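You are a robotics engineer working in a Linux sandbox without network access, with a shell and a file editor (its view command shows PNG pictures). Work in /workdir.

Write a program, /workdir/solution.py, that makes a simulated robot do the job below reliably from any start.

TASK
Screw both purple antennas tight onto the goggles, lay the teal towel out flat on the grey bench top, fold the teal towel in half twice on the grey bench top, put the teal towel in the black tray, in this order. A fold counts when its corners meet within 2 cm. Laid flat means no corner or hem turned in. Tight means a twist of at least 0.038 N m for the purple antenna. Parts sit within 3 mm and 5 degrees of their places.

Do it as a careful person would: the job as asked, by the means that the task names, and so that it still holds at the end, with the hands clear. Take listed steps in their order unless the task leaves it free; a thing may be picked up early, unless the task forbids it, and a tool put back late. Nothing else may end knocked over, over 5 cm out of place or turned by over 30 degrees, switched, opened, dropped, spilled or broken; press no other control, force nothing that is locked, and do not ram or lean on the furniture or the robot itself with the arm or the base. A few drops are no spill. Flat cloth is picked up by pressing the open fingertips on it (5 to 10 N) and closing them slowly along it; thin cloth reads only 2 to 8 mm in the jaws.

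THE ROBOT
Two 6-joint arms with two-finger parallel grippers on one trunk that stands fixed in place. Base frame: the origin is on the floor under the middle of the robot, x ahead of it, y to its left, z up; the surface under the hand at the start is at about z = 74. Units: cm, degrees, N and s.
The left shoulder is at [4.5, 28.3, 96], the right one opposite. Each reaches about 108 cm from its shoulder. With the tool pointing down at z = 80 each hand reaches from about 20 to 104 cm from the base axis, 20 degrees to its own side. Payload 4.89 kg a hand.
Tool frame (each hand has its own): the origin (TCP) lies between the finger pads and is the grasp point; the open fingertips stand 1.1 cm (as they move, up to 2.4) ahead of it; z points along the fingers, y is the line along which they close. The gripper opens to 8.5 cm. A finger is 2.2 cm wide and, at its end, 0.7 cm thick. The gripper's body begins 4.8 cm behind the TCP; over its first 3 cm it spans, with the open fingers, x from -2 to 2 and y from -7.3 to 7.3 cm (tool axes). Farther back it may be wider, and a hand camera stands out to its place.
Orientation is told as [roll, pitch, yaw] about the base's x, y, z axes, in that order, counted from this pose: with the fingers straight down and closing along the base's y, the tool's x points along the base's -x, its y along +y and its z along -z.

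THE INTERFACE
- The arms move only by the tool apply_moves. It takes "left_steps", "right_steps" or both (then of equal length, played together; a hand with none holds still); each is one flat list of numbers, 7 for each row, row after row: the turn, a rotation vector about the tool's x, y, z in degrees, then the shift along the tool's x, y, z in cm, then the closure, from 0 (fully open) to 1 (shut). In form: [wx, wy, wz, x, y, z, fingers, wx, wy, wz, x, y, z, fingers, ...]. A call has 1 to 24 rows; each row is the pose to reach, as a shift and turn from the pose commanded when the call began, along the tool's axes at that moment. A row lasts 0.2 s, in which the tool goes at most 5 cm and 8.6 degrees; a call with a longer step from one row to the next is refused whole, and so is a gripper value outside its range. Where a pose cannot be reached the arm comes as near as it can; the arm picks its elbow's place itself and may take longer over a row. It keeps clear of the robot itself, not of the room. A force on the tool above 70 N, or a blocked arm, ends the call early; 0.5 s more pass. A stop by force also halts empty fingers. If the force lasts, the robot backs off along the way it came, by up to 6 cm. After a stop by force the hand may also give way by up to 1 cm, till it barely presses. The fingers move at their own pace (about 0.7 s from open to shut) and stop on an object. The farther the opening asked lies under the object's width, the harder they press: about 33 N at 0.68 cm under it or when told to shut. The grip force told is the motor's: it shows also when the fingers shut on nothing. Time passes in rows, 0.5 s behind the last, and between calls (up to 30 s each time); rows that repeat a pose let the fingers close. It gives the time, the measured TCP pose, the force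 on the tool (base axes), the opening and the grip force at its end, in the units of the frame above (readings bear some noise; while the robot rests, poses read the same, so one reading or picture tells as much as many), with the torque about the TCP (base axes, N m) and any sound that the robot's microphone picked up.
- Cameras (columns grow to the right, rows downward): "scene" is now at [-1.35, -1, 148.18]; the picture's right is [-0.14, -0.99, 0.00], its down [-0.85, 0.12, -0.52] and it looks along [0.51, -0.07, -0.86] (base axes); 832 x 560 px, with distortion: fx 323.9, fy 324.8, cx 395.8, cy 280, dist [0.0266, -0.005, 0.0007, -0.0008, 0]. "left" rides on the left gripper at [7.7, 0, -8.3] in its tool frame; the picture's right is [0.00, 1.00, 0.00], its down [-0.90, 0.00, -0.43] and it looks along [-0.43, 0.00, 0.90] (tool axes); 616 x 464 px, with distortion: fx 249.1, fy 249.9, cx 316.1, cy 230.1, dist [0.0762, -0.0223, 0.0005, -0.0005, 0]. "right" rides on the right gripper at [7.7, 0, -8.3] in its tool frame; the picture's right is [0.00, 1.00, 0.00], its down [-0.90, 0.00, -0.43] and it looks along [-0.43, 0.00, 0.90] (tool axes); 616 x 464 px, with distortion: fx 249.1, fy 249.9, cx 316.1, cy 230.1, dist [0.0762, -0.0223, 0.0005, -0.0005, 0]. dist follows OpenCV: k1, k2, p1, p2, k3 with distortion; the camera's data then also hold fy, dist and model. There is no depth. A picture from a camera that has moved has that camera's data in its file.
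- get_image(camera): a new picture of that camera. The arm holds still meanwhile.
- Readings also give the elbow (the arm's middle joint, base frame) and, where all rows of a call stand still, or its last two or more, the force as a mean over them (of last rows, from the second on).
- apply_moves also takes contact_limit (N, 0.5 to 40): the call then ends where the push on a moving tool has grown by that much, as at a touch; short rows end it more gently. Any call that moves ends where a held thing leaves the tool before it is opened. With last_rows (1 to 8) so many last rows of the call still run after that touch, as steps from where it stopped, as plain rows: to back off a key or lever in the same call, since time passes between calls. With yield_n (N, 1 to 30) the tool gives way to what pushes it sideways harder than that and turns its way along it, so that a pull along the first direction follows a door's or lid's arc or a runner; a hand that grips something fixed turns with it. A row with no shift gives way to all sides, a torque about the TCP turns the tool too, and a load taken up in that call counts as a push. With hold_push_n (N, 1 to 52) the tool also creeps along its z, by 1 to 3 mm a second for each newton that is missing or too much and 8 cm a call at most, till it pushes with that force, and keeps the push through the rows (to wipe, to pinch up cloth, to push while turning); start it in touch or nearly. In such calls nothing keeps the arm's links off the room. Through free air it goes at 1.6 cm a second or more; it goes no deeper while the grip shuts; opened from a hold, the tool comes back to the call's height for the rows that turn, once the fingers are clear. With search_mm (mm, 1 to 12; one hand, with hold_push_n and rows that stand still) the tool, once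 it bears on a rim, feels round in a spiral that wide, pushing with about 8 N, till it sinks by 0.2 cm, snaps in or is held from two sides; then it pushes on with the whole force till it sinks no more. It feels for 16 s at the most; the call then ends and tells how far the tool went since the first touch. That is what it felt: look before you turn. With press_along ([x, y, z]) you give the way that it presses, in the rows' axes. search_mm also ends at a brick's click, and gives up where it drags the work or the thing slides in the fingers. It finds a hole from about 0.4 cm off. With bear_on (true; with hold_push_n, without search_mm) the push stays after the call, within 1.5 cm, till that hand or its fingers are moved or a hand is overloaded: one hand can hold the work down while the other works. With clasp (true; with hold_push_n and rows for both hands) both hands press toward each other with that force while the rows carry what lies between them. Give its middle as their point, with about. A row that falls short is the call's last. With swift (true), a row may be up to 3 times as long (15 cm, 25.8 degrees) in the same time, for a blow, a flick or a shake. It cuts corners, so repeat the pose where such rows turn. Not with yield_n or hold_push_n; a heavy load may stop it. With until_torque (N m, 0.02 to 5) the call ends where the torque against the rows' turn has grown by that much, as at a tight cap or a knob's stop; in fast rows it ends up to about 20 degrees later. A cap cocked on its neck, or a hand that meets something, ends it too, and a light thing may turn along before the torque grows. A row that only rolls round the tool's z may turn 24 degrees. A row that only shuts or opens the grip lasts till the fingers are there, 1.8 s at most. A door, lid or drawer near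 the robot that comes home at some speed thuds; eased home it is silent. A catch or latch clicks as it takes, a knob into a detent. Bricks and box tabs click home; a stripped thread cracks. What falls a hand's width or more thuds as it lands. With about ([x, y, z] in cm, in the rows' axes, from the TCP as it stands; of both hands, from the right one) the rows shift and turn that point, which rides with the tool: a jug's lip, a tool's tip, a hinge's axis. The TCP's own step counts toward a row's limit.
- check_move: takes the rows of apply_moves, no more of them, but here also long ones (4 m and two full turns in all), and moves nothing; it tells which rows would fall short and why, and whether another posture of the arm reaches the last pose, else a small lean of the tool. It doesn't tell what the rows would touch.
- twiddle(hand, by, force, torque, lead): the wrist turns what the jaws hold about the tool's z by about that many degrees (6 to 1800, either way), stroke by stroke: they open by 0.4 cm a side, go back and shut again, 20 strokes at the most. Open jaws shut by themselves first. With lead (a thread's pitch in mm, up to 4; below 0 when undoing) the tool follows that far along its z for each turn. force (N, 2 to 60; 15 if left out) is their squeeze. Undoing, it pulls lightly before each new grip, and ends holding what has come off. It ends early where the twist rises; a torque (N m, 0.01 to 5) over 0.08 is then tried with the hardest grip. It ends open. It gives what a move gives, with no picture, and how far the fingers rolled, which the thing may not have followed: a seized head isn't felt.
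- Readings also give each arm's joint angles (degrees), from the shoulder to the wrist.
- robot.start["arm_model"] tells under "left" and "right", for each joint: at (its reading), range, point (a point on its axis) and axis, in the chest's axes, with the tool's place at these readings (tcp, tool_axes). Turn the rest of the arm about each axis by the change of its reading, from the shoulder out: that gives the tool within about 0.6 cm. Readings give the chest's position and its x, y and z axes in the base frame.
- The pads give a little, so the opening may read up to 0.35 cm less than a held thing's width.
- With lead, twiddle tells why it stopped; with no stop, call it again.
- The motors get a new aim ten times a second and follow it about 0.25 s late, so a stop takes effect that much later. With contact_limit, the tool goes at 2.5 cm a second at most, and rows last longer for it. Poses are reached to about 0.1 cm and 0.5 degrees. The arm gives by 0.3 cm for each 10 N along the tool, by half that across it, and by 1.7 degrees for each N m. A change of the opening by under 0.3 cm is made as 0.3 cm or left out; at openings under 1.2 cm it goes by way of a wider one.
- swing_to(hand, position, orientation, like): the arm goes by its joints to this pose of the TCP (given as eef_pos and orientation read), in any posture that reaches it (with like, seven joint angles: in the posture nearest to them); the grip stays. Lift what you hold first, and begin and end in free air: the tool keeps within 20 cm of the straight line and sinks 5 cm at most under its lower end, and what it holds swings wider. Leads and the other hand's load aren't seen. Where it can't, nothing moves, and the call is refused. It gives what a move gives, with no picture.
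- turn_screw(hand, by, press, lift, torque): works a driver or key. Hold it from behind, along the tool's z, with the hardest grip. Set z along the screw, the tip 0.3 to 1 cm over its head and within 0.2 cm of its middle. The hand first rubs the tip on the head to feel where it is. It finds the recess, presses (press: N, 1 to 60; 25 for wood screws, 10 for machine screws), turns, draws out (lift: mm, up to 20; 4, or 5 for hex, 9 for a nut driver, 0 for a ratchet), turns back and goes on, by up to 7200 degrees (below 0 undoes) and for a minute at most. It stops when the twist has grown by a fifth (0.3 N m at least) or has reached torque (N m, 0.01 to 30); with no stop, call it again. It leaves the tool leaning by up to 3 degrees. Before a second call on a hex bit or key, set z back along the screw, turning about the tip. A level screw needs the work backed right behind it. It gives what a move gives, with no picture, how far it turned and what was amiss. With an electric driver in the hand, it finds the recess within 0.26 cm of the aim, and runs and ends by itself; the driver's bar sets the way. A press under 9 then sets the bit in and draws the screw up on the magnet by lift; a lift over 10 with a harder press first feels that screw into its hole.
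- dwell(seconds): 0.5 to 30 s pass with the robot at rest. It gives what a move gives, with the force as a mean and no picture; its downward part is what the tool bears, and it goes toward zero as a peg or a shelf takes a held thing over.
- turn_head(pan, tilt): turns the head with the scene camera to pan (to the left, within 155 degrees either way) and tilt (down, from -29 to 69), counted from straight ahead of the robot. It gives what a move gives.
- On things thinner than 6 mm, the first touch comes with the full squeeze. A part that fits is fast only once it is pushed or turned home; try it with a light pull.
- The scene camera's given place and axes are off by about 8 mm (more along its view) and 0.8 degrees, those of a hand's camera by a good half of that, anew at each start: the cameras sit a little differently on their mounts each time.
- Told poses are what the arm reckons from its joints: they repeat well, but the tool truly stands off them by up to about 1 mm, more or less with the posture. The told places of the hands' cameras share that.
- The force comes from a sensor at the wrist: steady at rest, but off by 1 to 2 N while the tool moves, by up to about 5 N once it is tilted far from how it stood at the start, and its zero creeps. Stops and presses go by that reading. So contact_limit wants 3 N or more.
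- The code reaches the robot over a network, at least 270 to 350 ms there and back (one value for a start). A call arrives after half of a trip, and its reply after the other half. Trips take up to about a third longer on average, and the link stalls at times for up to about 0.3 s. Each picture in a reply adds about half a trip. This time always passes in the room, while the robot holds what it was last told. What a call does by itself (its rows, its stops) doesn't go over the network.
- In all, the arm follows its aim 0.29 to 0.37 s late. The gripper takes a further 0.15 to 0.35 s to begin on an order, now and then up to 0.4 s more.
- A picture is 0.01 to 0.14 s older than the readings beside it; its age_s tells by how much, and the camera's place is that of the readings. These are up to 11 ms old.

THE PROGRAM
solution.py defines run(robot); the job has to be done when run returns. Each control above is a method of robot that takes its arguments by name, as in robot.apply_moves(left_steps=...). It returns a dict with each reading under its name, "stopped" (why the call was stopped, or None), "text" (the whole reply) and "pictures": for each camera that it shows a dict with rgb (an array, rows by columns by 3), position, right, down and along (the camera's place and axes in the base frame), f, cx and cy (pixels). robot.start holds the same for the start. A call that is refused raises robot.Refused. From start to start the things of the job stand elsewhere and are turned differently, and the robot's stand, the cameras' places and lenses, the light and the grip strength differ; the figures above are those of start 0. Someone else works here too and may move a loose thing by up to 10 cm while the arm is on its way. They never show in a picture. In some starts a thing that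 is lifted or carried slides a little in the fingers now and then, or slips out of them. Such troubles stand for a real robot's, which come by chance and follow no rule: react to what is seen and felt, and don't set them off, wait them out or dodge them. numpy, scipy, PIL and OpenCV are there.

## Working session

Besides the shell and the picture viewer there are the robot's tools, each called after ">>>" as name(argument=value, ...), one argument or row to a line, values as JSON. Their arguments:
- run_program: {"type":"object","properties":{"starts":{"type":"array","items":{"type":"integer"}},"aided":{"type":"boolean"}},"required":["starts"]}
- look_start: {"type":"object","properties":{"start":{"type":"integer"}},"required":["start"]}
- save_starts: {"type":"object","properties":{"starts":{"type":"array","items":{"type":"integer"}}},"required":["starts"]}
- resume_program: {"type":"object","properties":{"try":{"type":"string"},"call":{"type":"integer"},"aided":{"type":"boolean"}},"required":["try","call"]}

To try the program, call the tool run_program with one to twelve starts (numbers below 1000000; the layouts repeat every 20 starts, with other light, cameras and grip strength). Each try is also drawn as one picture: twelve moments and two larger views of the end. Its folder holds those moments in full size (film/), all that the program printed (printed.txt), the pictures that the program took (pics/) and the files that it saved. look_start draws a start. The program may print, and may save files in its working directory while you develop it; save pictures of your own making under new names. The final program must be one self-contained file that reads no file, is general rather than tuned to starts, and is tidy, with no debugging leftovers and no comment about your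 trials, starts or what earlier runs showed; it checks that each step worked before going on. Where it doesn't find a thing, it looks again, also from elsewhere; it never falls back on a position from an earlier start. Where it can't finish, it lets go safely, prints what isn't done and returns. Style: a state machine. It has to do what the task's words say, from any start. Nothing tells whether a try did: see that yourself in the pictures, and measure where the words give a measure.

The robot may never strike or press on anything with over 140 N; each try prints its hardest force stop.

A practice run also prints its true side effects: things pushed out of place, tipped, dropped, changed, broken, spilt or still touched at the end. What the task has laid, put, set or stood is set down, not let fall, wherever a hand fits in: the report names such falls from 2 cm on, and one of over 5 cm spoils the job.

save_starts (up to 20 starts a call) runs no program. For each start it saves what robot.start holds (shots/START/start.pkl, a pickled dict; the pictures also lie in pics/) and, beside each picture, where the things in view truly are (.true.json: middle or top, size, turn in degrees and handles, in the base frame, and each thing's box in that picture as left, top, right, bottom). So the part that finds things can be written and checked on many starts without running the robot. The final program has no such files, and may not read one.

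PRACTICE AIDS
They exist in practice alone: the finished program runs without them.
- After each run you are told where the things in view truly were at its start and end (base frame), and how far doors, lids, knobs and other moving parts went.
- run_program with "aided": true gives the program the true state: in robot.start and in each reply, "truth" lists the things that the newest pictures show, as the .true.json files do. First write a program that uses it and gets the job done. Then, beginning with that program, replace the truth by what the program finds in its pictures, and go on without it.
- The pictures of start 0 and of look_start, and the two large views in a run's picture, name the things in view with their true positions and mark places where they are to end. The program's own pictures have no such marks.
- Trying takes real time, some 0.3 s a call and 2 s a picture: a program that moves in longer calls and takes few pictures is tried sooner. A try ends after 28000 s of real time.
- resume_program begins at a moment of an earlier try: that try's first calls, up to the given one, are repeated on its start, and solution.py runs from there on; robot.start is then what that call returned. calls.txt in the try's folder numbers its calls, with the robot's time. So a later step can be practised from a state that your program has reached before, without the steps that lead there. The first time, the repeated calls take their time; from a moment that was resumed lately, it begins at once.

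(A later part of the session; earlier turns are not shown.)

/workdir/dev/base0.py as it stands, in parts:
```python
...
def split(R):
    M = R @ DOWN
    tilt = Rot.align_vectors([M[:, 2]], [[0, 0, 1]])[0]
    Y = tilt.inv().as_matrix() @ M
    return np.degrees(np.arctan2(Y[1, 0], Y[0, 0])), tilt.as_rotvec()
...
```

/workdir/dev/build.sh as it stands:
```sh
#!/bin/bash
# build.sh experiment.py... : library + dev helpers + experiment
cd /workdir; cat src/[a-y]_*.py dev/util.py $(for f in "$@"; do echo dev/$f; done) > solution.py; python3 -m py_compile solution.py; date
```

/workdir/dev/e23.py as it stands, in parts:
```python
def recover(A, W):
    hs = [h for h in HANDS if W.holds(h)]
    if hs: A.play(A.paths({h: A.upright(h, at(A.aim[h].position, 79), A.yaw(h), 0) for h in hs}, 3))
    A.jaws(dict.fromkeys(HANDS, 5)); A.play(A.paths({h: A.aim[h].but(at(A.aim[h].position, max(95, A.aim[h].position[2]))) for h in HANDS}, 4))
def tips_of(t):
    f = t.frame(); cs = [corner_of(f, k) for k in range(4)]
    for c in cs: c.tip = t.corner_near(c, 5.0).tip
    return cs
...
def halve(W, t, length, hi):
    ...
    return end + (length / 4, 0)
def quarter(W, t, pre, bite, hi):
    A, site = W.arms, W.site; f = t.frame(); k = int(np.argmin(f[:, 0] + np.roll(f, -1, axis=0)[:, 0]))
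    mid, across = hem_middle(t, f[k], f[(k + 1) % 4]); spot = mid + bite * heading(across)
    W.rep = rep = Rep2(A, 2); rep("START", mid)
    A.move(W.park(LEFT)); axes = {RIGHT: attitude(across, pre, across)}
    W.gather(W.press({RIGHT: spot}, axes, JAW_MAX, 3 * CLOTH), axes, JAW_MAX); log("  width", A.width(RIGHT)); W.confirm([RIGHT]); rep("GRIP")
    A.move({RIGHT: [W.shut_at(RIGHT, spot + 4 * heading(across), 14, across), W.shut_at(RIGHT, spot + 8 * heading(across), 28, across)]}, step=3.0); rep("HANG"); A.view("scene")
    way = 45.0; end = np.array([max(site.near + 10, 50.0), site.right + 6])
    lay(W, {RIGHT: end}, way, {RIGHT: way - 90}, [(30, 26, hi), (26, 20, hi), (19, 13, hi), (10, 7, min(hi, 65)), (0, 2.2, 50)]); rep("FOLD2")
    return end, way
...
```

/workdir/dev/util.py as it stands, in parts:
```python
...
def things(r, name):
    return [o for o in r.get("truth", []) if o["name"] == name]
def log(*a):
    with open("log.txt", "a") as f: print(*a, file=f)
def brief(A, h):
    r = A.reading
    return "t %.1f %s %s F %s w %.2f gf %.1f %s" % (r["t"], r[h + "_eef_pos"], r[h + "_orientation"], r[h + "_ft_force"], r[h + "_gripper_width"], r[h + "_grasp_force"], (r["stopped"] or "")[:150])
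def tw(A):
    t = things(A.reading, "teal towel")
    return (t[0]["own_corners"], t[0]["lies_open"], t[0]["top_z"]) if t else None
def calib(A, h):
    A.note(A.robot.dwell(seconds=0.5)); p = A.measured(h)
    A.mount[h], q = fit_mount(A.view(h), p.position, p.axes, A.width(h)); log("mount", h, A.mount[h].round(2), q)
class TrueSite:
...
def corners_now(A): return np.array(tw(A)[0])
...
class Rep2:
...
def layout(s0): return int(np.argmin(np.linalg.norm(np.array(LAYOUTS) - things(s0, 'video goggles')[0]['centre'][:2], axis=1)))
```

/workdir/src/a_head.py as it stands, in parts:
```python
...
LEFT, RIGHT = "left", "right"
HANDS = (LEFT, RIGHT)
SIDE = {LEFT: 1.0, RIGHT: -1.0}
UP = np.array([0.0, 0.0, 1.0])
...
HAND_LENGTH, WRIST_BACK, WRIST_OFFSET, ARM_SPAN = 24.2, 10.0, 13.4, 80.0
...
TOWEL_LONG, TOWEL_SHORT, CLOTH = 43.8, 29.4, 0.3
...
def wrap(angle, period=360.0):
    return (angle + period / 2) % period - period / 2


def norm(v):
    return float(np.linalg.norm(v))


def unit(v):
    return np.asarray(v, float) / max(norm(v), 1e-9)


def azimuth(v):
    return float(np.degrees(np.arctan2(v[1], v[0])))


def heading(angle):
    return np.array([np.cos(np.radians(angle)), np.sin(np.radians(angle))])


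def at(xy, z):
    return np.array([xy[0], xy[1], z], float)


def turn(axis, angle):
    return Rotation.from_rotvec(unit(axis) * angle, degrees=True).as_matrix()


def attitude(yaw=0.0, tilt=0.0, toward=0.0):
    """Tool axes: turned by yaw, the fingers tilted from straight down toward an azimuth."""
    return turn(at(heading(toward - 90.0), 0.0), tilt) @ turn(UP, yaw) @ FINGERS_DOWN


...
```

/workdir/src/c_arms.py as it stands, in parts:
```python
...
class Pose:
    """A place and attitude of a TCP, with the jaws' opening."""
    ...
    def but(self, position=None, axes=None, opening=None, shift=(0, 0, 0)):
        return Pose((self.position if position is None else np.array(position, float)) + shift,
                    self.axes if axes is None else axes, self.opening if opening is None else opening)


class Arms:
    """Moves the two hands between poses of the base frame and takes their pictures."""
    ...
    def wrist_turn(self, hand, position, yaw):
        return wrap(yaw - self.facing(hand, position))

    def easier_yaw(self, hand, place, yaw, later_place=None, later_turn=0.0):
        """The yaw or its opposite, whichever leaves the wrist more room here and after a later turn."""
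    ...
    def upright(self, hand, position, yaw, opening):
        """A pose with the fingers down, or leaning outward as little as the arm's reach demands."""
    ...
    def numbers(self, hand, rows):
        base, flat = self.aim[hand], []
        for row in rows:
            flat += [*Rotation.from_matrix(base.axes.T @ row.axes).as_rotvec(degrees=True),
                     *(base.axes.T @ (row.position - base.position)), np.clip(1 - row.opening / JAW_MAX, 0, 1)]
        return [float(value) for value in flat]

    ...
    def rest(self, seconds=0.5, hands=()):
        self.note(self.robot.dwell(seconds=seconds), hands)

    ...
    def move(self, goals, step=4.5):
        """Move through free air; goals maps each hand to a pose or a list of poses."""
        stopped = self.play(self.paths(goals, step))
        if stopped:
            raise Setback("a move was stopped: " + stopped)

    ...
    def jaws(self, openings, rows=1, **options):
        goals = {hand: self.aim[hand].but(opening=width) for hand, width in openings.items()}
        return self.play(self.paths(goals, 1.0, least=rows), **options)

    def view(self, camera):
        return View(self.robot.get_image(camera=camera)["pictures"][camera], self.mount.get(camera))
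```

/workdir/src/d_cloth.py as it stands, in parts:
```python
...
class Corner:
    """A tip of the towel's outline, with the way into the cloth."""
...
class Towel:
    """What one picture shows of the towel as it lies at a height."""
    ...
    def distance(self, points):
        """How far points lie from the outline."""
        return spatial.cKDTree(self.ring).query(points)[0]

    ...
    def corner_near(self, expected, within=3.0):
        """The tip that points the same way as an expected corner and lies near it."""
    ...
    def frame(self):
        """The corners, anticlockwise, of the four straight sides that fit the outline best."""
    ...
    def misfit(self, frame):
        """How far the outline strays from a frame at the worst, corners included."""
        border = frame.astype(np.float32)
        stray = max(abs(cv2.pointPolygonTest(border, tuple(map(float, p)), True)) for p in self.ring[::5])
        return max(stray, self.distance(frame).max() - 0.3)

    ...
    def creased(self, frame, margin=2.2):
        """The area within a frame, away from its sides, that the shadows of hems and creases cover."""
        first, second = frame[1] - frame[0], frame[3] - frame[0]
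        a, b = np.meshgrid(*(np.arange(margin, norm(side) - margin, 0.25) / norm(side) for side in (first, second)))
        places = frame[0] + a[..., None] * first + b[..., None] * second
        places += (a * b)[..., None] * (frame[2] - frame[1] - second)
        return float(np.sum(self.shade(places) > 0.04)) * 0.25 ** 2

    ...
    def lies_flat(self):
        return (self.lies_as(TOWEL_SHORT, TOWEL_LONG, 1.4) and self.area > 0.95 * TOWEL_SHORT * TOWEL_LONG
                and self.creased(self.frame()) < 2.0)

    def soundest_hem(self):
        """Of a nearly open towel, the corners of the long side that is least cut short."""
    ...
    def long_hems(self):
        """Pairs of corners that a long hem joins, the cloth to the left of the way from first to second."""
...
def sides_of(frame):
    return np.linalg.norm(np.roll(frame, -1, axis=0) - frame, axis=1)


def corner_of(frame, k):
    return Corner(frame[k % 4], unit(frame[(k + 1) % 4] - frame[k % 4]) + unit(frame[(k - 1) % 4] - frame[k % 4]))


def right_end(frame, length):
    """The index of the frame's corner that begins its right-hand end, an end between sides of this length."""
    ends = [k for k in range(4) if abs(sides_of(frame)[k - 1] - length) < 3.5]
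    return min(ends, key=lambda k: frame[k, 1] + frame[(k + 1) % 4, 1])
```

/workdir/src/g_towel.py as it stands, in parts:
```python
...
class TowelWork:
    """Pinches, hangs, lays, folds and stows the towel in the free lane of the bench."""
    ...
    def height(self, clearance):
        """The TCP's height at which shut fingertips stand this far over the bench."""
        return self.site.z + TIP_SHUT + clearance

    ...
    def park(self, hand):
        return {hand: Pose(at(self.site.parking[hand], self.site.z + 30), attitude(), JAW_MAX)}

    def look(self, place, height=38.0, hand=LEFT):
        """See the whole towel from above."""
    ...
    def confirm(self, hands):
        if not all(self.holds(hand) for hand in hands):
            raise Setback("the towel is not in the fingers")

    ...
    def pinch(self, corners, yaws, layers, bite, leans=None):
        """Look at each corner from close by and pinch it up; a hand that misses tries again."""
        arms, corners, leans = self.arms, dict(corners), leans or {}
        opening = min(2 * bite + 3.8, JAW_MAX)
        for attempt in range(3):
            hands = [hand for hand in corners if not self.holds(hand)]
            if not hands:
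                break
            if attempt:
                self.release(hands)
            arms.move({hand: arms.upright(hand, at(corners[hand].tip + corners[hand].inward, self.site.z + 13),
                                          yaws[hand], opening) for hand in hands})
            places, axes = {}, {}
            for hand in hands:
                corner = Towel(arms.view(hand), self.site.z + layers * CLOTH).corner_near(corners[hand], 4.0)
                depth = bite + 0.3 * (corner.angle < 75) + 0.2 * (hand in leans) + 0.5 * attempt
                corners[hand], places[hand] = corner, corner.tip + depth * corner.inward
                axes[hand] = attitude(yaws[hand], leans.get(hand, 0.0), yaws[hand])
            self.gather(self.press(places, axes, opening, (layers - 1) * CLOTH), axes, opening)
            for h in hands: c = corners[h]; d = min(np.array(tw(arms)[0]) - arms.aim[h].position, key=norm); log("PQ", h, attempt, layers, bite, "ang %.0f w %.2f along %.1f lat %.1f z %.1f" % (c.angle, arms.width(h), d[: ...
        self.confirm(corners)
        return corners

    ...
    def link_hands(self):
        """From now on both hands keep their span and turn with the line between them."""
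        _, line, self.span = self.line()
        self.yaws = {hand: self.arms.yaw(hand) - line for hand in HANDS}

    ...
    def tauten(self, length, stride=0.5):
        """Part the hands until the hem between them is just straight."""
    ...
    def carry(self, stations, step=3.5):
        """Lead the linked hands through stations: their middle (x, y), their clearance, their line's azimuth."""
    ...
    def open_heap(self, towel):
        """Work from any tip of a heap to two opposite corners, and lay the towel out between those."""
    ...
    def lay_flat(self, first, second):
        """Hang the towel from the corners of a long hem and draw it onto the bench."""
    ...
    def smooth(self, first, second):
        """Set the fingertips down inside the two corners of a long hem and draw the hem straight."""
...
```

```bash
cd /workdir && python3 - <<'E'
s=open('dev/e23.py').read()
head=s[:s.index('def quarter(')]
new='''
class Rep3:
    def __init__(s, A, held_y=None):
        c = corners_now(A); s.A = A; i = np.argsort(c[:, 1]); s.order = sorted(i[:2], key=lambda k: c[k, 2]) + sorted(i[2:], key=lambda k: -c[k, 2])
    def __call__(s, name, origin=None):
        c = corners_now(s.A); o = c[:, :2].mean(axis=0) if origin is None else origin
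        log(name, " ".join("%s(%.1f %.1f %.1f)" % (n, *(c[i, :2] - o), c[i, 2] - 74) for n, i in zip(("3i", "4o", "1o", "2i"), s.order)), "m%.1f" % spatial.distance.pdist(c[:, :2]).max(), tw(s.A)[1:])
def drape(W, t, length, layers, bite, lead):
    A, site = W.arms, W.site; frame = t.frame(); k = right_end(frame, length); ahead = np.array([1.0, 0.0]); s = length / TOWEL_LONG
    corners = {LEFT: corner_of(frame, k), RIGHT: corner_of(frame, k + 1)}; width = sides_of(frame)[k]
    start = np.array([max(site.front - 0.5, 37.0 if layers == 1 else 41.0), max(site.right - 3.0, 1.0) + TOWEL_SHORT / 2])
    W.rep = rep = Rep2(A, 1) if layers == 1 else Rep3(A); rep("START")
    turning = wrap(90.0 - azimuth(corners[LEFT].tip - corners[RIGHT].tip)); yaws = {}
    for h, c in corners.items():
        later = start + (0.0, SIDE[h] * width / 2); yaws[h] = azimuth(c.inward)
        if abs(A.wrist_turn(h, later, yaws[h] + turning)) > 110: yaws[h] = A.easier_yaw(h, c.tip, yaws[h], later, turning)
    corners = W.pinch(corners, yaws, layers, bite); W.link_hands(); rep("GRIP", corners[lead].tip)
    middle, line, _ = W.line()
    W.carry([(middle[:2] + 3 * heading(line - 90), 14.0 * s, line), (start + 6 * ahead, length + 4, 90), (start, length + 2, 90)], step=4.5)
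    W.tauten(width if layers == 1 else W.span + 1.0); rep("HANG", start)
    for attempt in range(3):
        W.carry([(start + run * s * ahead, clearance * s + (layers - 1) * 0.7, 90) for run, clearance in ((6, TOWEL_LONG - 6), (28, 23), (P["far"], 17), (24, 12), (19, 9))])
        tips = {}
        for h in HANDS:
            expected = Corner(start + (9.0 * s, SIDE[h] * width / 2), (1.0, -SIDE[h]))
            tips[h] = Towel(A.view(h), site.z + layers * CLOTH).corner_near(expected, 9.0).tip
        skew = tips[LEFT][0] - tips[RIGHT][0]; log("  under", (tips[LEFT] - start).round(1), (tips[RIGHT] - start).round(1), "skew %.1f len %.1f span %.1f" % (skew, norm(tips[LEFT] - tips[RIGHT]), W.span)); rep("UNDER", tips[lead])
        if abs(skew) < (1.2 if layers == 1 else 2.5) or attempt == 2: break
        W.carry([(start + 14 * s * ahead, length * 0.7, 90), (start + 6 * ahead, length + 3, 90), (start, length + 2, 90)], step=4.5)
    line = azimuth(tips[LEFT] - tips[RIGHT]); back = heading(line - 90)
    if layers == 1: end = (tips[LEFT] + tips[RIGHT]) / 2 - 0.2 * back
    else: end = tips[lead] + SIDE[lead] * -1 * (0.7 * bite + W.span / 2) * heading(line) + (0.7 * bite - 0.2) * back
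    low = 0.6 if layers == 1 else P["low"]
    W.carry([(end + 4 * back, 4.4 + low, line), (end + 1.2 * back, 1.5 + low, line), (end, low, line)], step=1.5); rep("SET", tips[lead])
    A.jaws(dict.fromkeys(HANDS, 4.5 if layers == 1 else 2 * bite + 3.0), rows=4); rep("OPEN", tips[lead])
    A.move({h: A.aim[h].but(shift=12 * UP) for h in HANDS}); A.rest(1.0); rep("FOLD%d" % layers, tips[lead])
    return (tips[LEFT] + tips[RIGHT]) / 2 + length / 4 * back, tips[lead]
def lean_in(A, h, position, yaw, opening):
    r = norm(position[:2] - A.root[h][:2])
    if r >= 39: return A.upright(h, position, yaw, opening)
    return Pose(position, attitude(yaw, np.degrees(np.arcsin((39 - r) / HAND_LENGTH)), azimuth(A.root[h] - position)), opening)
def stow_four(W, t, near, depth):
    A, site = W.arms, W.site; frame = t.frame(); k = int(np.argmin(np.linalg.norm(frame - near, axis=1)))
    s, l = sorted((frame[(k + 1) % 4] - frame[k], frame[k - 1] - frame[k]), key=norm); inward = unit(unit(s) + unit(l))
    tip = t.corner_near(Corner(frame[k], inward), 6.0).tip
    A.move(W.park(LEFT)); turning = wrap(site.tray_heading + 180.0 - azimuth(l))
    end = site.tray + turn(UP, turning)[:2, :2] @ (tip + depth * inward - frame.mean(axis=0))
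    yaw = A.easier_yaw(RIGHT, tip, azimuth(inward), end, turning)
    c = W.pinch({RIGHT: Corner(tip, inward)}, {RIGHT: yaw}, 4, depth)[RIGHT]; grip = c.tip + depth * inward; W.rep("SGRIP", tip)
    diagonal = 2 * (frame.mean(axis=0) - grip); length = norm(diagonal) + 1; trail = heading(azimuth(diagonal) + turning)
    if P["trail"]: trail = heading(site.tray_heading + 180)
    start = end + (length - P["drag"]) * trail
    at_ = lambda place, clearance, y: lean_in(A, RIGHT, at(place, W.height(clearance)), y, 0.0)
    A.move({RIGHT: [at_(grip + 0.3 * diagonal, 0.6 * length, yaw), at_(grip + 0.5 * diagonal, length + 12, yaw), at_(start, length + 12, yaw + turning), at_(start, length + 1, yaw + turning)]}, step=3.5)
    W.confirm([RIGHT]); W.rep("SHANG")
    A.move({RIGHT: [at_(place, clearance, yaw + turning) for place, clearance in ((start - 7 * trail, length - 6), (end + 2 * trail, 6), (end, 0.6))]}, step=2.5)
    W.rep("STOWED", end); A.jaws({RIGHT: 2 * depth + 2.0}, rows=4); A.move({RIGHT: A.aim[RIGHT].but(shift=14 * UP)}); A.rest(1.0); W.rep("FREE", end)
def probe(A, robot):
    for y in (-20, -36, -46, -56, -64):
        for z in (77, 90, 103, 115):
            out = []
            for x in (26, 29, 32, 35, 38):
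                r = robot.check_move(right_steps=A.numbers(RIGHT, [Pose((45, y, z), attitude(0), 8.5), Pose((x, y, z), attitude(0), 8.5)]))["text"]
                out.append("ok" if "every row" in r else r.split("(")[1][:22])
            log("PROBE", y, z, out)
def run(robot):
    global P
    A = Arms(robot); s0 = robot.start
    VAR = [3, 10, 11, 13, 15, 16, 17, 9, 4, 0, 7, 12].index(layout(s0))
    P = dict(plan="MD"[VAR % 2], bite=(1.2, 1.8)[VAR // 2 % 2], low=(1.2, 1.2, 2.0)[VAR // 4], far=(42, 38, 42)[VAR // 4], trail=VAR // 6, drag=(4, 8)[VAR // 3 % 2])
    site = TrueSite(s0); W = TowelWork(A, site); log("variant", VAR, P, site.near, site.right)
    calib(A, LEFT); calib(A, RIGHT)
    if VAR == 0: probe(A, robot)
    place = np.array(things(s0, "teal towel")[0]["centre"][:2]); stage = 0; lays = 0; fails = 0; by_hem = False; smoothed = False
    for it in range(16):
        try:
            if A.reading["t"] > 300 and stage == 0: print("slow"); return
            t = W.look(place); f = t.frame(); place = np.array([site.near + 15, site.right + 22])
            log("STATE", stage, "t %.0f" % A.reading["t"], "sides", sides_of(f).round(1), "misfit %.1f creased %.1f area %.0f" % (t.misfit(f), t.creased(f), t.area), [round(h[0], 2) for h in t.long_hems()])
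            if stage == 1:
                place, near = drape(W, t, TOWEL_SHORT, 2, P["bite"], RIGHT if P["plan"] == "M" else LEFT); stage = 2; continue
            if stage == 2:
                stow_four(W, t, near, 2.0); t = W.look(site.tray + (6, 0), 28, RIGHT); f = t.frame(); log("END", sides_of(f).round(1), (f - site.tray).round(1).tolist(), A.reading["t"]); print("done", VAR); return
            if t.area > 1200 and not smoothed and t.misfit(f) < 2.2:
                cs = tips_of(t); smoothed = True
                for k in range(4):
                    if 35 < norm(cs[k].tip - cs[k - 1].tip) < 42.8: W.smooth(cs[k], cs[k - 1]); c = corners_now(A); log("SMOOTHED", sides_of(c).round(1), tw(A)[1:])
                continue
            if t.lies_flat() or (lays >= 3 and t.area > 1200):
                place = halve(W, t, TOWEL_LONG, 80) if P["plan"] == "M" else drape(W, t, TOWEL_LONG, 1, 0.6, LEFT)[0]; stage = 1; continue
            smoothed = False
            if t.area > 1100: W.lay_flat(*t.soundest_hem()); lays += 1; by_hem = False; continue
            hems = [h for h in t.long_hems() if h[0] > 0.6]
            if hems and not by_hem:
                best = max(hems, key=lambda h: h[0] - 0.01 * (abs(h[1].angle - 90) + abs(h[2].angle - 90)))
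                W.lay_flat(best[1], best[2]); lays += 1; by_hem = True; continue
            by_hem = False; W.open_heap(t)
        except Setback as e:
            log("SETBACK", e, brief(A, LEFT), brief(A, RIGHT)); A.view("scene"); fails += 1
            if fails > 1 or stage: print("setback", stage, str(e)[:40]); return
            recover(A, W)
'''
open('dev/e24.py','w').write(head+new)
g=open('src/g_towel.py').read()
g=g.replace("opening, (layers - 1) * CLOTH), axes, opening)","opening, 0.0, 6.5 if layers == 1 else 4.0), axes, opening)")
g=g.replace("self.site.z + layers * CLOTH).corner_near(corners[hand], 4.0)","self.site.z + min(layers, 3) * CLOTH).corner_near(corners[hand], 4.0)")
open('src/g_towel.py','w').write(g)
E
grep -n "6.5 if layers" src/g_towel.py; bash dev/build.sh e24.py
```

```text
107:            self.gather(self.press(places, axes, opening, 0.0, 6.5 if layers == 1 else 4.0), axes, opening)
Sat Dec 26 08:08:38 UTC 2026
```

>>> run_program(
  starts=[3,10,11,13,15,16,17,9,4,0,7,12],
  aided=true,
)

```text
start 3: the program ran to its end; ended at 247 s after 196 calls; force stops 1, the hardest at 70 N; side effects: none; picture: runs/035_start3/film.png
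truly, at the start (base frame, cm): video goggles middle [45.1, -24.2, 76.6], turned 64.0 degrees; purple antenna middle [64.5, -30.9, 74.8], turned -63.0 degrees; purple antenna middle [68.3, -25.8, 74.8], turned 150.0 degrees; teal towel middle [61.2, -1.1, 76.6], its own corners [[60.4, 1.2, 74.3], [52.7, -9.6, 74.7], [68.4, -9.6, 74.8], [55.0, 10.9, 76.0]], 23% lying open; grey bench top top [64.9, 16.0, 74.0], turned -90.0 degrees; black tray top [48.9, -51.8, 74.4], turned -90.0 degrees; antenna holder middle [58.9, -29.0, 74.9], turned -90.0 degrees; black tray middle [48.9, -51.8, 75.7], turned -90.0 degrees
truly, at the end (base frame, cm): video goggles middle [44.4, -25.5, 76.6], turned 68.0 degrees; purple antenna middle [64.5, -30.9, 74.8], turned -63.0 degrees; purple antenna middle [68.3, -25.8, 74.8], turned 150.0 degrees; teal towel middle [59.7, 11.8, 74.6], its own corners [[69.8, -3.3, 75.5], [70.2, 26.1, 74.9], [69.7, 26.6, 74.3], [69.7, -3.0, 74.3]], 48% lying open; grey bench top top [64.9, 16.0, 74.0], turned -90.0 degrees; antenna holder middle [58.9, -29.0, 74.9], turned -90.0 degrees
setback 1 a move was stopped: the arm fell short

start 10: the program ran to its end; ended at 269 s after 124 calls; force stops 0; side effects: none; picture: runs/035_start10/film.png
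truly, at the start (base frame, cm): video goggles middle [47.6, -18.3, 76.6], turned -73.0 degrees; purple antenna middle [70.5, -28.8, 74.8], turned 92.0 degrees; purple antenna middle [62.9, -32.0, 74.8], turned -2.0 degrees; teal towel middle [59.3, 8.0, 76.6], its own corners [[56.9, 11.1, 74.3], [52.6, -2.2, 74.7], [64.9, 13.5, 74.4], [52.4, 19.3, 74.3]], 25% lying open; grey bench top top [69.9, 21.0, 74.0], turned -90.0 degrees; black tray top [53.9, -46.8, 74.4], turned -90.0 degrees; antenna holder middle [63.9, -24.0, 74.9], turned -90.0 degrees; black tray middle [53.9, -46.8, 75.7], turned -90.0 degrees
truly, at the end (base frame, cm): video goggles middle [47.6, -18.3, 76.6], turned -73.0 degrees; purple antenna middle [70.5, -28.8, 74.8], turned 92.0 degrees; purple antenna middle [62.9, -32.0, 74.8], turned -2.0 degrees; teal towel middle [52.5, -47.7, 76.1], its own corners [[63.5, -40.8, 76.5], [58.7, -49.7, 74.7], [64.5, -38.7, 75.0], [63.4, -40.8, 75.9]], 26% lying open; grey bench top top [69.9, 21.0, 74.0], turned -90.0 degrees; black tray top [54.0, -46.9, 74.4], turned -90.0 degrees; black tray middle [54.0, -46.9, 75.7], turned -90.0 degrees; antenna holder middle [63.9, -24.0, 74.9], turned -90.0 degrees; folded orange t-shirt middle [54.4, 83.2, 77.1], turned -89.0 degrees
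done 1

start 11: the program ran to its end; ended at 237 s after 112 calls; force stops 1, the hardest at 70 N; side effects: pit towel is still touched; picture: runs/035_start11/film.png
truly, at the start (base frame, cm): video goggles middle [46.4, -28.5, 76.6], turned -39.0 degrees; purple antenna middle [67.4, -41.8, 74.8], turned 39.0 degrees; purple antenna middle [60.3, -33.3, 74.8], turned 178.0 degrees; teal towel middle [56.3, -2.4, 76.4], its own corners [[55.4, 1.5, 74.3], [49.9, -11.6, 74.5], [63.7, -10.6, 77.6], [49.2, 11.2, 74.3]], 25% lying open; grey bench top top [69.9, 11.0, 74.0], turned -90.0 degrees; black tray top [53.9, -56.8, 74.4], turned -90.0 degrees; antenna holder middle [63.9, -34.0, 74.9], turned -90.0 degrees; black tray middle [53.9, -56.8, 75.7], turned -90.0 degrees
truly, at the end (base frame, cm): video goggles middle [46.4, -28.5, 76.6], turned -39.0 degrees; purple antenna middle [67.4, -41.8, 74.8], turned 39.0 degrees; purple antenna middle [60.3, -33.3, 74.8], turned 178.0 degrees; teal towel middle [52.0, 16.6, 83.6], its own corners [[43.5, 19.1, 78.3], [64.5, 17.1, 74.3], [64.3, 17.2, 74.9], [41.8, 15.8, 83.7]], 19% lying open; grey bench top top [69.9, 11.0, 74.0], turned -90.0 degrees; antenna holder middle [63.9, -34.0, 74.9], turned -90.0 degrees
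setback 1 a move was stopped: stopped in row 9 (ri

start 13: the program ran to its end; ended at 250 s after 117 calls; force stops 0; side effects: pit towel is still touched; picture: runs/035_start13/film.png
truly, at the start (base frame, cm): video goggles middle [43.9, -18.8, 76.6], turned 122.0 degrees; purple antenna middle [66.5, -29.8, 74.8], turned 18.0 degrees; purple antenna middle [67.0, -21.3, 74.8], turned 93.0 degrees; teal towel middle [55.8, 8.0, 76.5], its own corners [[54.5, 11.2, 74.3], [48.4, -1.1, 74.6], [63.2, -0.5, 75.5], [49.0, 21.0, 74.3]], 25% lying open; grey bench top top [64.9, 21.0, 74.0], turned -90.0 degrees; black tray top [48.9, -46.8, 74.4], turned -90.0 degrees; antenna holder middle [58.9, -24.0, 74.9], turned -90.0 degrees; black tray middle [48.9, -46.8, 75.7], turned -90.0 degrees
truly, at the end (base frame, cm): video goggles middle [43.9, -18.8, 76.6], turned 122.0 degrees; purple antenna middle [66.5, -29.8, 74.8], turned 18.0 degrees; purple antenna middle [67.0, -21.3, 74.8], turned 93.0 degrees; teal towel middle [58.1, 12.1, 76.5], its own corners [[59.6, 1.1, 75.5], [44.4, 16.3, 74.8], [50.6, 22.6, 74.3], [53.9, 25.0, 81.7]], 30% lying open; grey bench top top [64.9, 21.0, 74.0], turned -90.0 degrees; antenna holder middle [58.9, -24.0, 74.9], turned -90.0 degrees
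setback 1 a corner of the towel is not where it wa

start 15: the program ran to its end; ended at 369 s after 171 calls; force stops 1, the hardest at 70 N; side effects: none; picture: runs/035_start15/film.png
truly, at the start (base frame, cm): video goggles middle [31.9, -14.1, 76.6], turned 59.0 degrees; purple antenna middle [37.7, -31.7, 74.8], turned -1.0 degrees; purple antenna middle [30.6, -32.5, 74.8], turned 91.0 degrees; teal towel middle [50.1, 7.8, 76.4], its own corners [[48.9, 10.1, 74.3], [41.2, -0.4, 74.9], [56.9, -1.1, 77.0], [43.2, 17.7, 74.3]], 25% lying open; grey bench top top [54.9, 21.0, 74.0], turned -90.0 degrees; black tray top [38.9, -46.8, 74.4], turned -90.0 degrees; antenna holder middle [48.9, -24.0, 74.9], turned -90.0 degrees; black tray middle [38.9, -46.8, 75.7], turned -90.0 degrees
truly, at the end (base frame, cm): video goggles middle [31.9, -14.1, 76.6], turned 59.0 degrees; purple antenna middle [37.7, -31.7, 74.8], turned -1.0 degrees; purple antenna middle [30.6, -32.5, 74.8], turned 91.0 degrees; teal towel middle [39.5, -47.2, 76.2], its own corners [[42.8, -47.7, 74.7], [49.6, -52.6, 76.4], [49.5, -52.7, 75.4], [50.3, -53.7, 74.7]], 25% lying open; grey bench top top [54.9, 21.0, 74.0], turned -90.0 degrees; black tray top [38.9, -46.8, 74.4], turned -90.0 degrees; black tray middle [38.9, -46.8, 75.7], turned -90.0 degrees; antenna holder middle [48.9, -24.0, 74.9], turned -90.0 degrees; folded orange t-shirt middle [40.2, 83.7, 75.0], turned -91.0 degrees
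done 4

start 16: the program ran to its end; ended at 222 s after 111 calls; force stops 1, the hardest at 70 N; side effects: pit towel is still touched; picture: runs/035_start16/film.png
truly, at the start (base frame, cm): video goggles middle [39.0, -25.7, 76.6], turned 105.0 degrees; purple antenna middle [56.0, -24.4, 74.8], turned -120.0 degrees; purple antenna middle [48.7, -41.6, 74.8], turned 94.0 degrees; teal towel middle [45.8, -9.3, 76.7], its own corners [[45.2, -7.4, 74.3], [36.9, -17.2, 74.8], [54.7, -9.9, 76.0], [40.6, 4.2, 74.3]], 23% lying open; grey bench top top [59.9, 11.0, 74.0], turned -90.0 degrees; black tray top [43.9, -56.8, 74.4], turned -90.0 degrees; black tray middle [43.9, -56.8, 75.7], turned -90.0 degrees; antenna holder middle [53.9, -34.0, 74.9], turned -90.0 degrees
truly, at the end (base frame, cm): video goggles middle [39.0, -25.7, 76.6], turned 105.0 degrees; purple antenna middle [56.0, -24.4, 74.8], turned -120.0 degrees; teal towel middle [56.1, 11.9, 76.5], its own corners [[54.0, 25.2, 82.1], [49.1, 26.0, 74.4], [40.5, 11.1, 74.8], [58.9, 1.0, 74.3]], 33% lying open; grey bench top top [59.9, 11.0, 74.0], turned -90.0 degrees; antenna holder middle [53.9, -34.0, 74.9], turned -90.0 degrees
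setback 1 a corner of the towel is not where it wa

start 17: the program ran to its end; ended at 255 s after 120 calls; force stops 1, the hardest at 70 N; side effects: pit towel is still touched; picture: runs/035_start17/film.png
truly, at the start (base frame, cm): video goggles middle [35.4, -25.6, 76.6], turned 1.0 degrees; purple antenna middle [46.6, -14.6, 74.8], turned 60.0 degrees; purple antenna middle [57.6, -21.0, 74.8], turned 7.0 degrees; teal towel middle [53.0, -1.1, 76.6], its own corners [[52.4, 1.2, 74.3], [44.0, -9.0, 74.7], [60.8, -0.2, 75.3], [49.3, 14.2, 74.3]], 25% lying open; grey bench top top [59.9, 21.0, 74.0], turned -90.0 degrees; black tray top [43.9, -46.8, 74.4], turned -90.0 degrees; antenna holder middle [53.9, -24.0, 74.9], turned -90.0 degrees; black tray middle [43.9, -46.8, 75.7], turned -90.0 degrees
truly, at the end (base frame, cm): video goggles middle [35.4, -25.6, 76.6], turned 1.0 degrees; purple antenna middle [46.6, -14.6, 74.8], turned 60.0 degrees; purple antenna middle [57.6, -21.0, 74.8], turned 7.0 degrees; teal towel middle [30.7, -49.4, 99.7], its own corners [[34.0, -50.3, 112.6], [34.6, -50.8, 111.7], [37.8, -49.5, 88.1], [33.7, -50.3, 112.2]], 12% lying open; grey bench top top [59.9, 21.0, 74.0], turned -90.0 degrees; black tray top [43.9, -46.8, 74.4], turned -90.0 degrees; black tray middle [43.9, -46.8, 75.7], turned -90.0 degrees; folded orange t-shirt middle [44.3, 83.2, 77.1], turned -89.0 degrees; folded orange t-shirt middle [45.2, 83.7, 75.0], turned -91.0 degrees
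setback 2 a move was stopped: the arm fell short

start 9: the program ran to its end; ended at 326 s after 149 calls; force stops 1, the hardest at 70 N; side effects: none; picture: runs/035_start9/film.png
truly, at the start (base frame, cm): video goggles middle [41.3, -12.8, 76.6], turned 125.0 degrees; purple antenna middle [65.5, -11.7, 74.8], turned -101.0 degrees; purple antenna middle [65.2, -23.1, 74.8], turned -47.0 degrees; teal towel middle [59.8, 7.8, 76.5], its own corners [[59.6, 10.8, 74.3], [50.8, 0.2, 74.6], [67.2, 10.9, 75.0], [56.1, 22.1, 74.3]], 24% lying open; grey bench top top [64.9, 26.0, 74.0], turned -90.0 degrees; black tray top [48.9, -41.8, 74.4], turned -90.0 degrees; antenna holder middle [58.9, -19.0, 74.9], turned -90.0 degrees; black tray middle [48.9, -41.8, 75.7], turned -90.0 degrees
truly, at the end (base frame, cm): video goggles middle [41.3, -12.8, 76.6], turned 125.0 degrees; purple antenna middle [65.5, -11.7, 74.8], turned -101.0 degrees; purple antenna middle [65.2, -23.1, 74.8], turned -47.0 degrees; teal towel middle [42.6, -38.1, 76.9], its own corners [[60.2, -34.7, 74.7], [57.5, -35.6, 76.1], [44.4, -34.3, 75.3], [47.6, -36.1, 74.7]], 24% lying open; grey bench top top [64.9, 26.0, 74.0], turned -90.0 degrees; black tray top [48.9, -41.8, 74.4], turned -90.0 degrees; black tray middle [48.9, -41.8, 75.7], turned -90.0 degrees; antenna holder middle [58.9, -19.0, 74.9], turned -90.0 degrees
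done 7

start 4: the program ran to its end; ended at 333 s after 144 calls; force stops 0; side effects: none; picture: runs/035_start4/film.png
truly, at the start (base frame, cm): video goggles middle [49.9, -23.1, 76.6], turned -72.0 degrees; purple antenna middle [71.1, -24.3, 74.8], turned -41.0 degrees; purple antenna middle [69.8, -29.9, 74.8], turned -108.0 degrees; teal towel middle [56.0, -4.2, 76.3], its own corners [[54.9, -2.5, 74.3], [50.1, -14.2, 74.3], [65.8, 0.5, 74.3], [46.8, 5.4, 74.3]], 26% lying open; grey bench top top [69.9, 16.0, 74.0], turned -90.0 degrees; black tray top [53.9, -51.8, 74.4], turned -90.0 degrees; black tray middle [53.9, -51.8, 75.7], turned -90.0 degrees; antenna holder middle [63.9, -29.0, 74.9], turned -90.0 degrees
truly, at the end (base frame, cm): video goggles middle [49.3, -24.0, 76.6], turned -65.0 degrees; purple antenna middle [71.1, -24.3, 74.8], turned -41.0 degrees; purple antenna middle [69.8, -29.9, 74.8], turned -108.0 degrees; teal towel middle [70.4, 12.0, 75.4], its own corners [[75.7, 26.8, 74.3], [76.8, -2.9, 74.4], [76.1, -3.2, 74.8], [76.2, 26.2, 74.6]], 26% lying open; grey bench top top [69.9, 16.0, 74.0], turned -90.0 degrees; antenna holder middle [63.9, -29.0, 74.9], turned -90.0 degrees
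slow

start 0: the program ran to its end; ended at 422 s after 197 calls; force stops 1, the hardest at 70 N; side effects: none; picture: runs/035_start0/film.png
truly, at the start (base frame, cm): video goggles middle [31.5, -10.3, 76.6], turned 123.0 degrees; purple antenna middle [56.8, -22.8, 74.8], turned 45.0 degrees; purple antenna middle [51.7, -28.4, 74.8], turned 152.0 degrees; teal towel middle [47.5, 4.2, 76.1], its own corners [[45.8, 6.1, 74.3], [38.9, -5.5, 74.7], [64.9, 5.4, 74.3], [40.1, 15.3, 75.2]], 32% lying open; grey bench top top [54.9, 26.0, 74.0], turned -90.0 degrees; black tray top [38.9, -41.8, 74.4], turned -90.0 degrees; antenna holder middle [48.9, -19.0, 74.9], turned -90.0 degrees; black tray middle [38.9, -41.8, 75.7], turned -90.0 degrees
truly, at the end (base frame, cm): video goggles middle [31.5, -10.3, 76.6], turned 123.0 degrees; purple antenna middle [56.8, -22.8, 74.8], turned 45.0 degrees; purple antenna middle [51.7, -28.4, 74.8], turned 152.0 degrees; teal towel middle [38.6, -39.5, 76.7], its own corners [[50.7, -37.6, 75.8], [38.7, -34.3, 74.7], [50.8, -36.6, 74.7], [50.6, -37.6, 75.2]], 20% lying open; grey bench top top [54.9, 26.0, 74.0], turned -90.0 degrees; black tray middle [38.9, -41.8, 75.7], turned -90.0 degrees; antenna holder middle [48.9, -19.0, 74.9], turned -90.0 degrees
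done 9

start 7: the program ran to its end; ended at 270 s after 118 calls; force stops 0; side effects: none; picture: runs/035_start7/film.png
truly, at the start (base frame, cm): video goggles middle [40.3, -16.4, 76.6], turned -66.0 degrees; purple antenna middle [61.2, -15.4, 74.8], turned -148.0 degrees; purple antenna middle [63.6, -30.1, 74.8], turned 36.0 degrees; teal towel middle [56.4, -2.0, 76.4], its own corners [[54.9, 0.9, 74.3], [48.9, -10.9, 75.0], [63.9, -0.2, 74.3], [48.6, 9.6, 74.3]], 24% lying open; grey bench top top [64.9, 21.0, 74.0], turned -90.0 degrees; black tray top [48.9, -46.8, 74.4], turned -90.0 degrees; antenna holder middle [58.9, -24.0, 74.9], turned -90.0 degrees; black tray middle [48.9, -46.8, 75.7], turned -90.0 degrees
truly, at the end (base frame, cm): video goggles middle [40.3, -16.4, 76.6], turned -66.0 degrees; purple antenna middle [61.2, -15.4, 74.8], turned -148.0 degrees; purple antenna middle [63.6, -30.1, 74.8], turned 36.0 degrees; teal towel middle [48.7, -49.7, 76.4], its own corners [[57.9, -54.8, 75.2], [58.2, -57.2, 74.7], [55.9, -50.9, 74.7], [58.7, -56.0, 75.2]], 23% lying open; grey bench top top [64.9, 21.0, 74.0], turned -90.0 degrees; black tray top [48.9, -46.8, 74.4], turned -90.0 degrees; black tray middle [48.9, -46.8, 75.7], turned -90.0 degrees; antenna holder middle [58.9, -24.0, 74.9], turned -90.0 degrees; folded orange t-shirt middle [49.4, 83.2, 77.1], turned -89.0 degrees
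done 10

start 12: the program ran to its end; ended at 311 s after 148 calls; force stops 0; side effects: none; picture: runs/035_start12/film.png
truly, at the start (base frame, cm): video goggles middle [30.9, -9.5, 76.6], turned 79.0 degrees; purple antenna middle [51.4, -3.9, 74.8], turned 28.0 degrees; purple antenna middle [52.3, -22.7, 74.8], turned -109.0 degrees; teal towel middle [51.4, 15.7, 76.4], its own corners [[50.3, 19.3, 74.3], [42.4, 7.8, 74.6], [59.1, 18.6, 75.6], [47.8, 30.5, 74.3]], 26% lying open; grey bench top top [54.9, 31.0, 74.0], turned -90.0 degrees; black tray top [38.9, -36.8, 74.4], turned -90.0 degrees; antenna holder middle [48.9, -14.0, 74.9], turned -90.0 degrees; black tray middle [38.9, -36.8, 75.7], turned -90.0 degrees
truly, at the end (base frame, cm): video goggles middle [30.9, -9.5, 76.6], turned 79.0 degrees; purple antenna middle [51.4, -3.9, 74.8], turned 28.0 degrees; purple antenna middle [52.3, -22.7, 74.8], turned -109.0 degrees; teal towel middle [40.2, -33.6, 76.6], its own corners [[48.6, -30.5, 75.7], [49.6, -30.0, 74.7], [48.7, -31.8, 75.2], [50.1, -29.9, 75.1]], 22% lying open; grey bench top top [54.9, 31.0, 74.0], turned -90.0 degrees; black tray top [38.9, -36.8, 74.4], turned -90.0 degrees; black tray middle [38.9, -36.8, 75.7], turned -90.0 degrees; antenna holder middle [48.9, -14.0, 74.9], turned -90.0 degrees
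done 11
```

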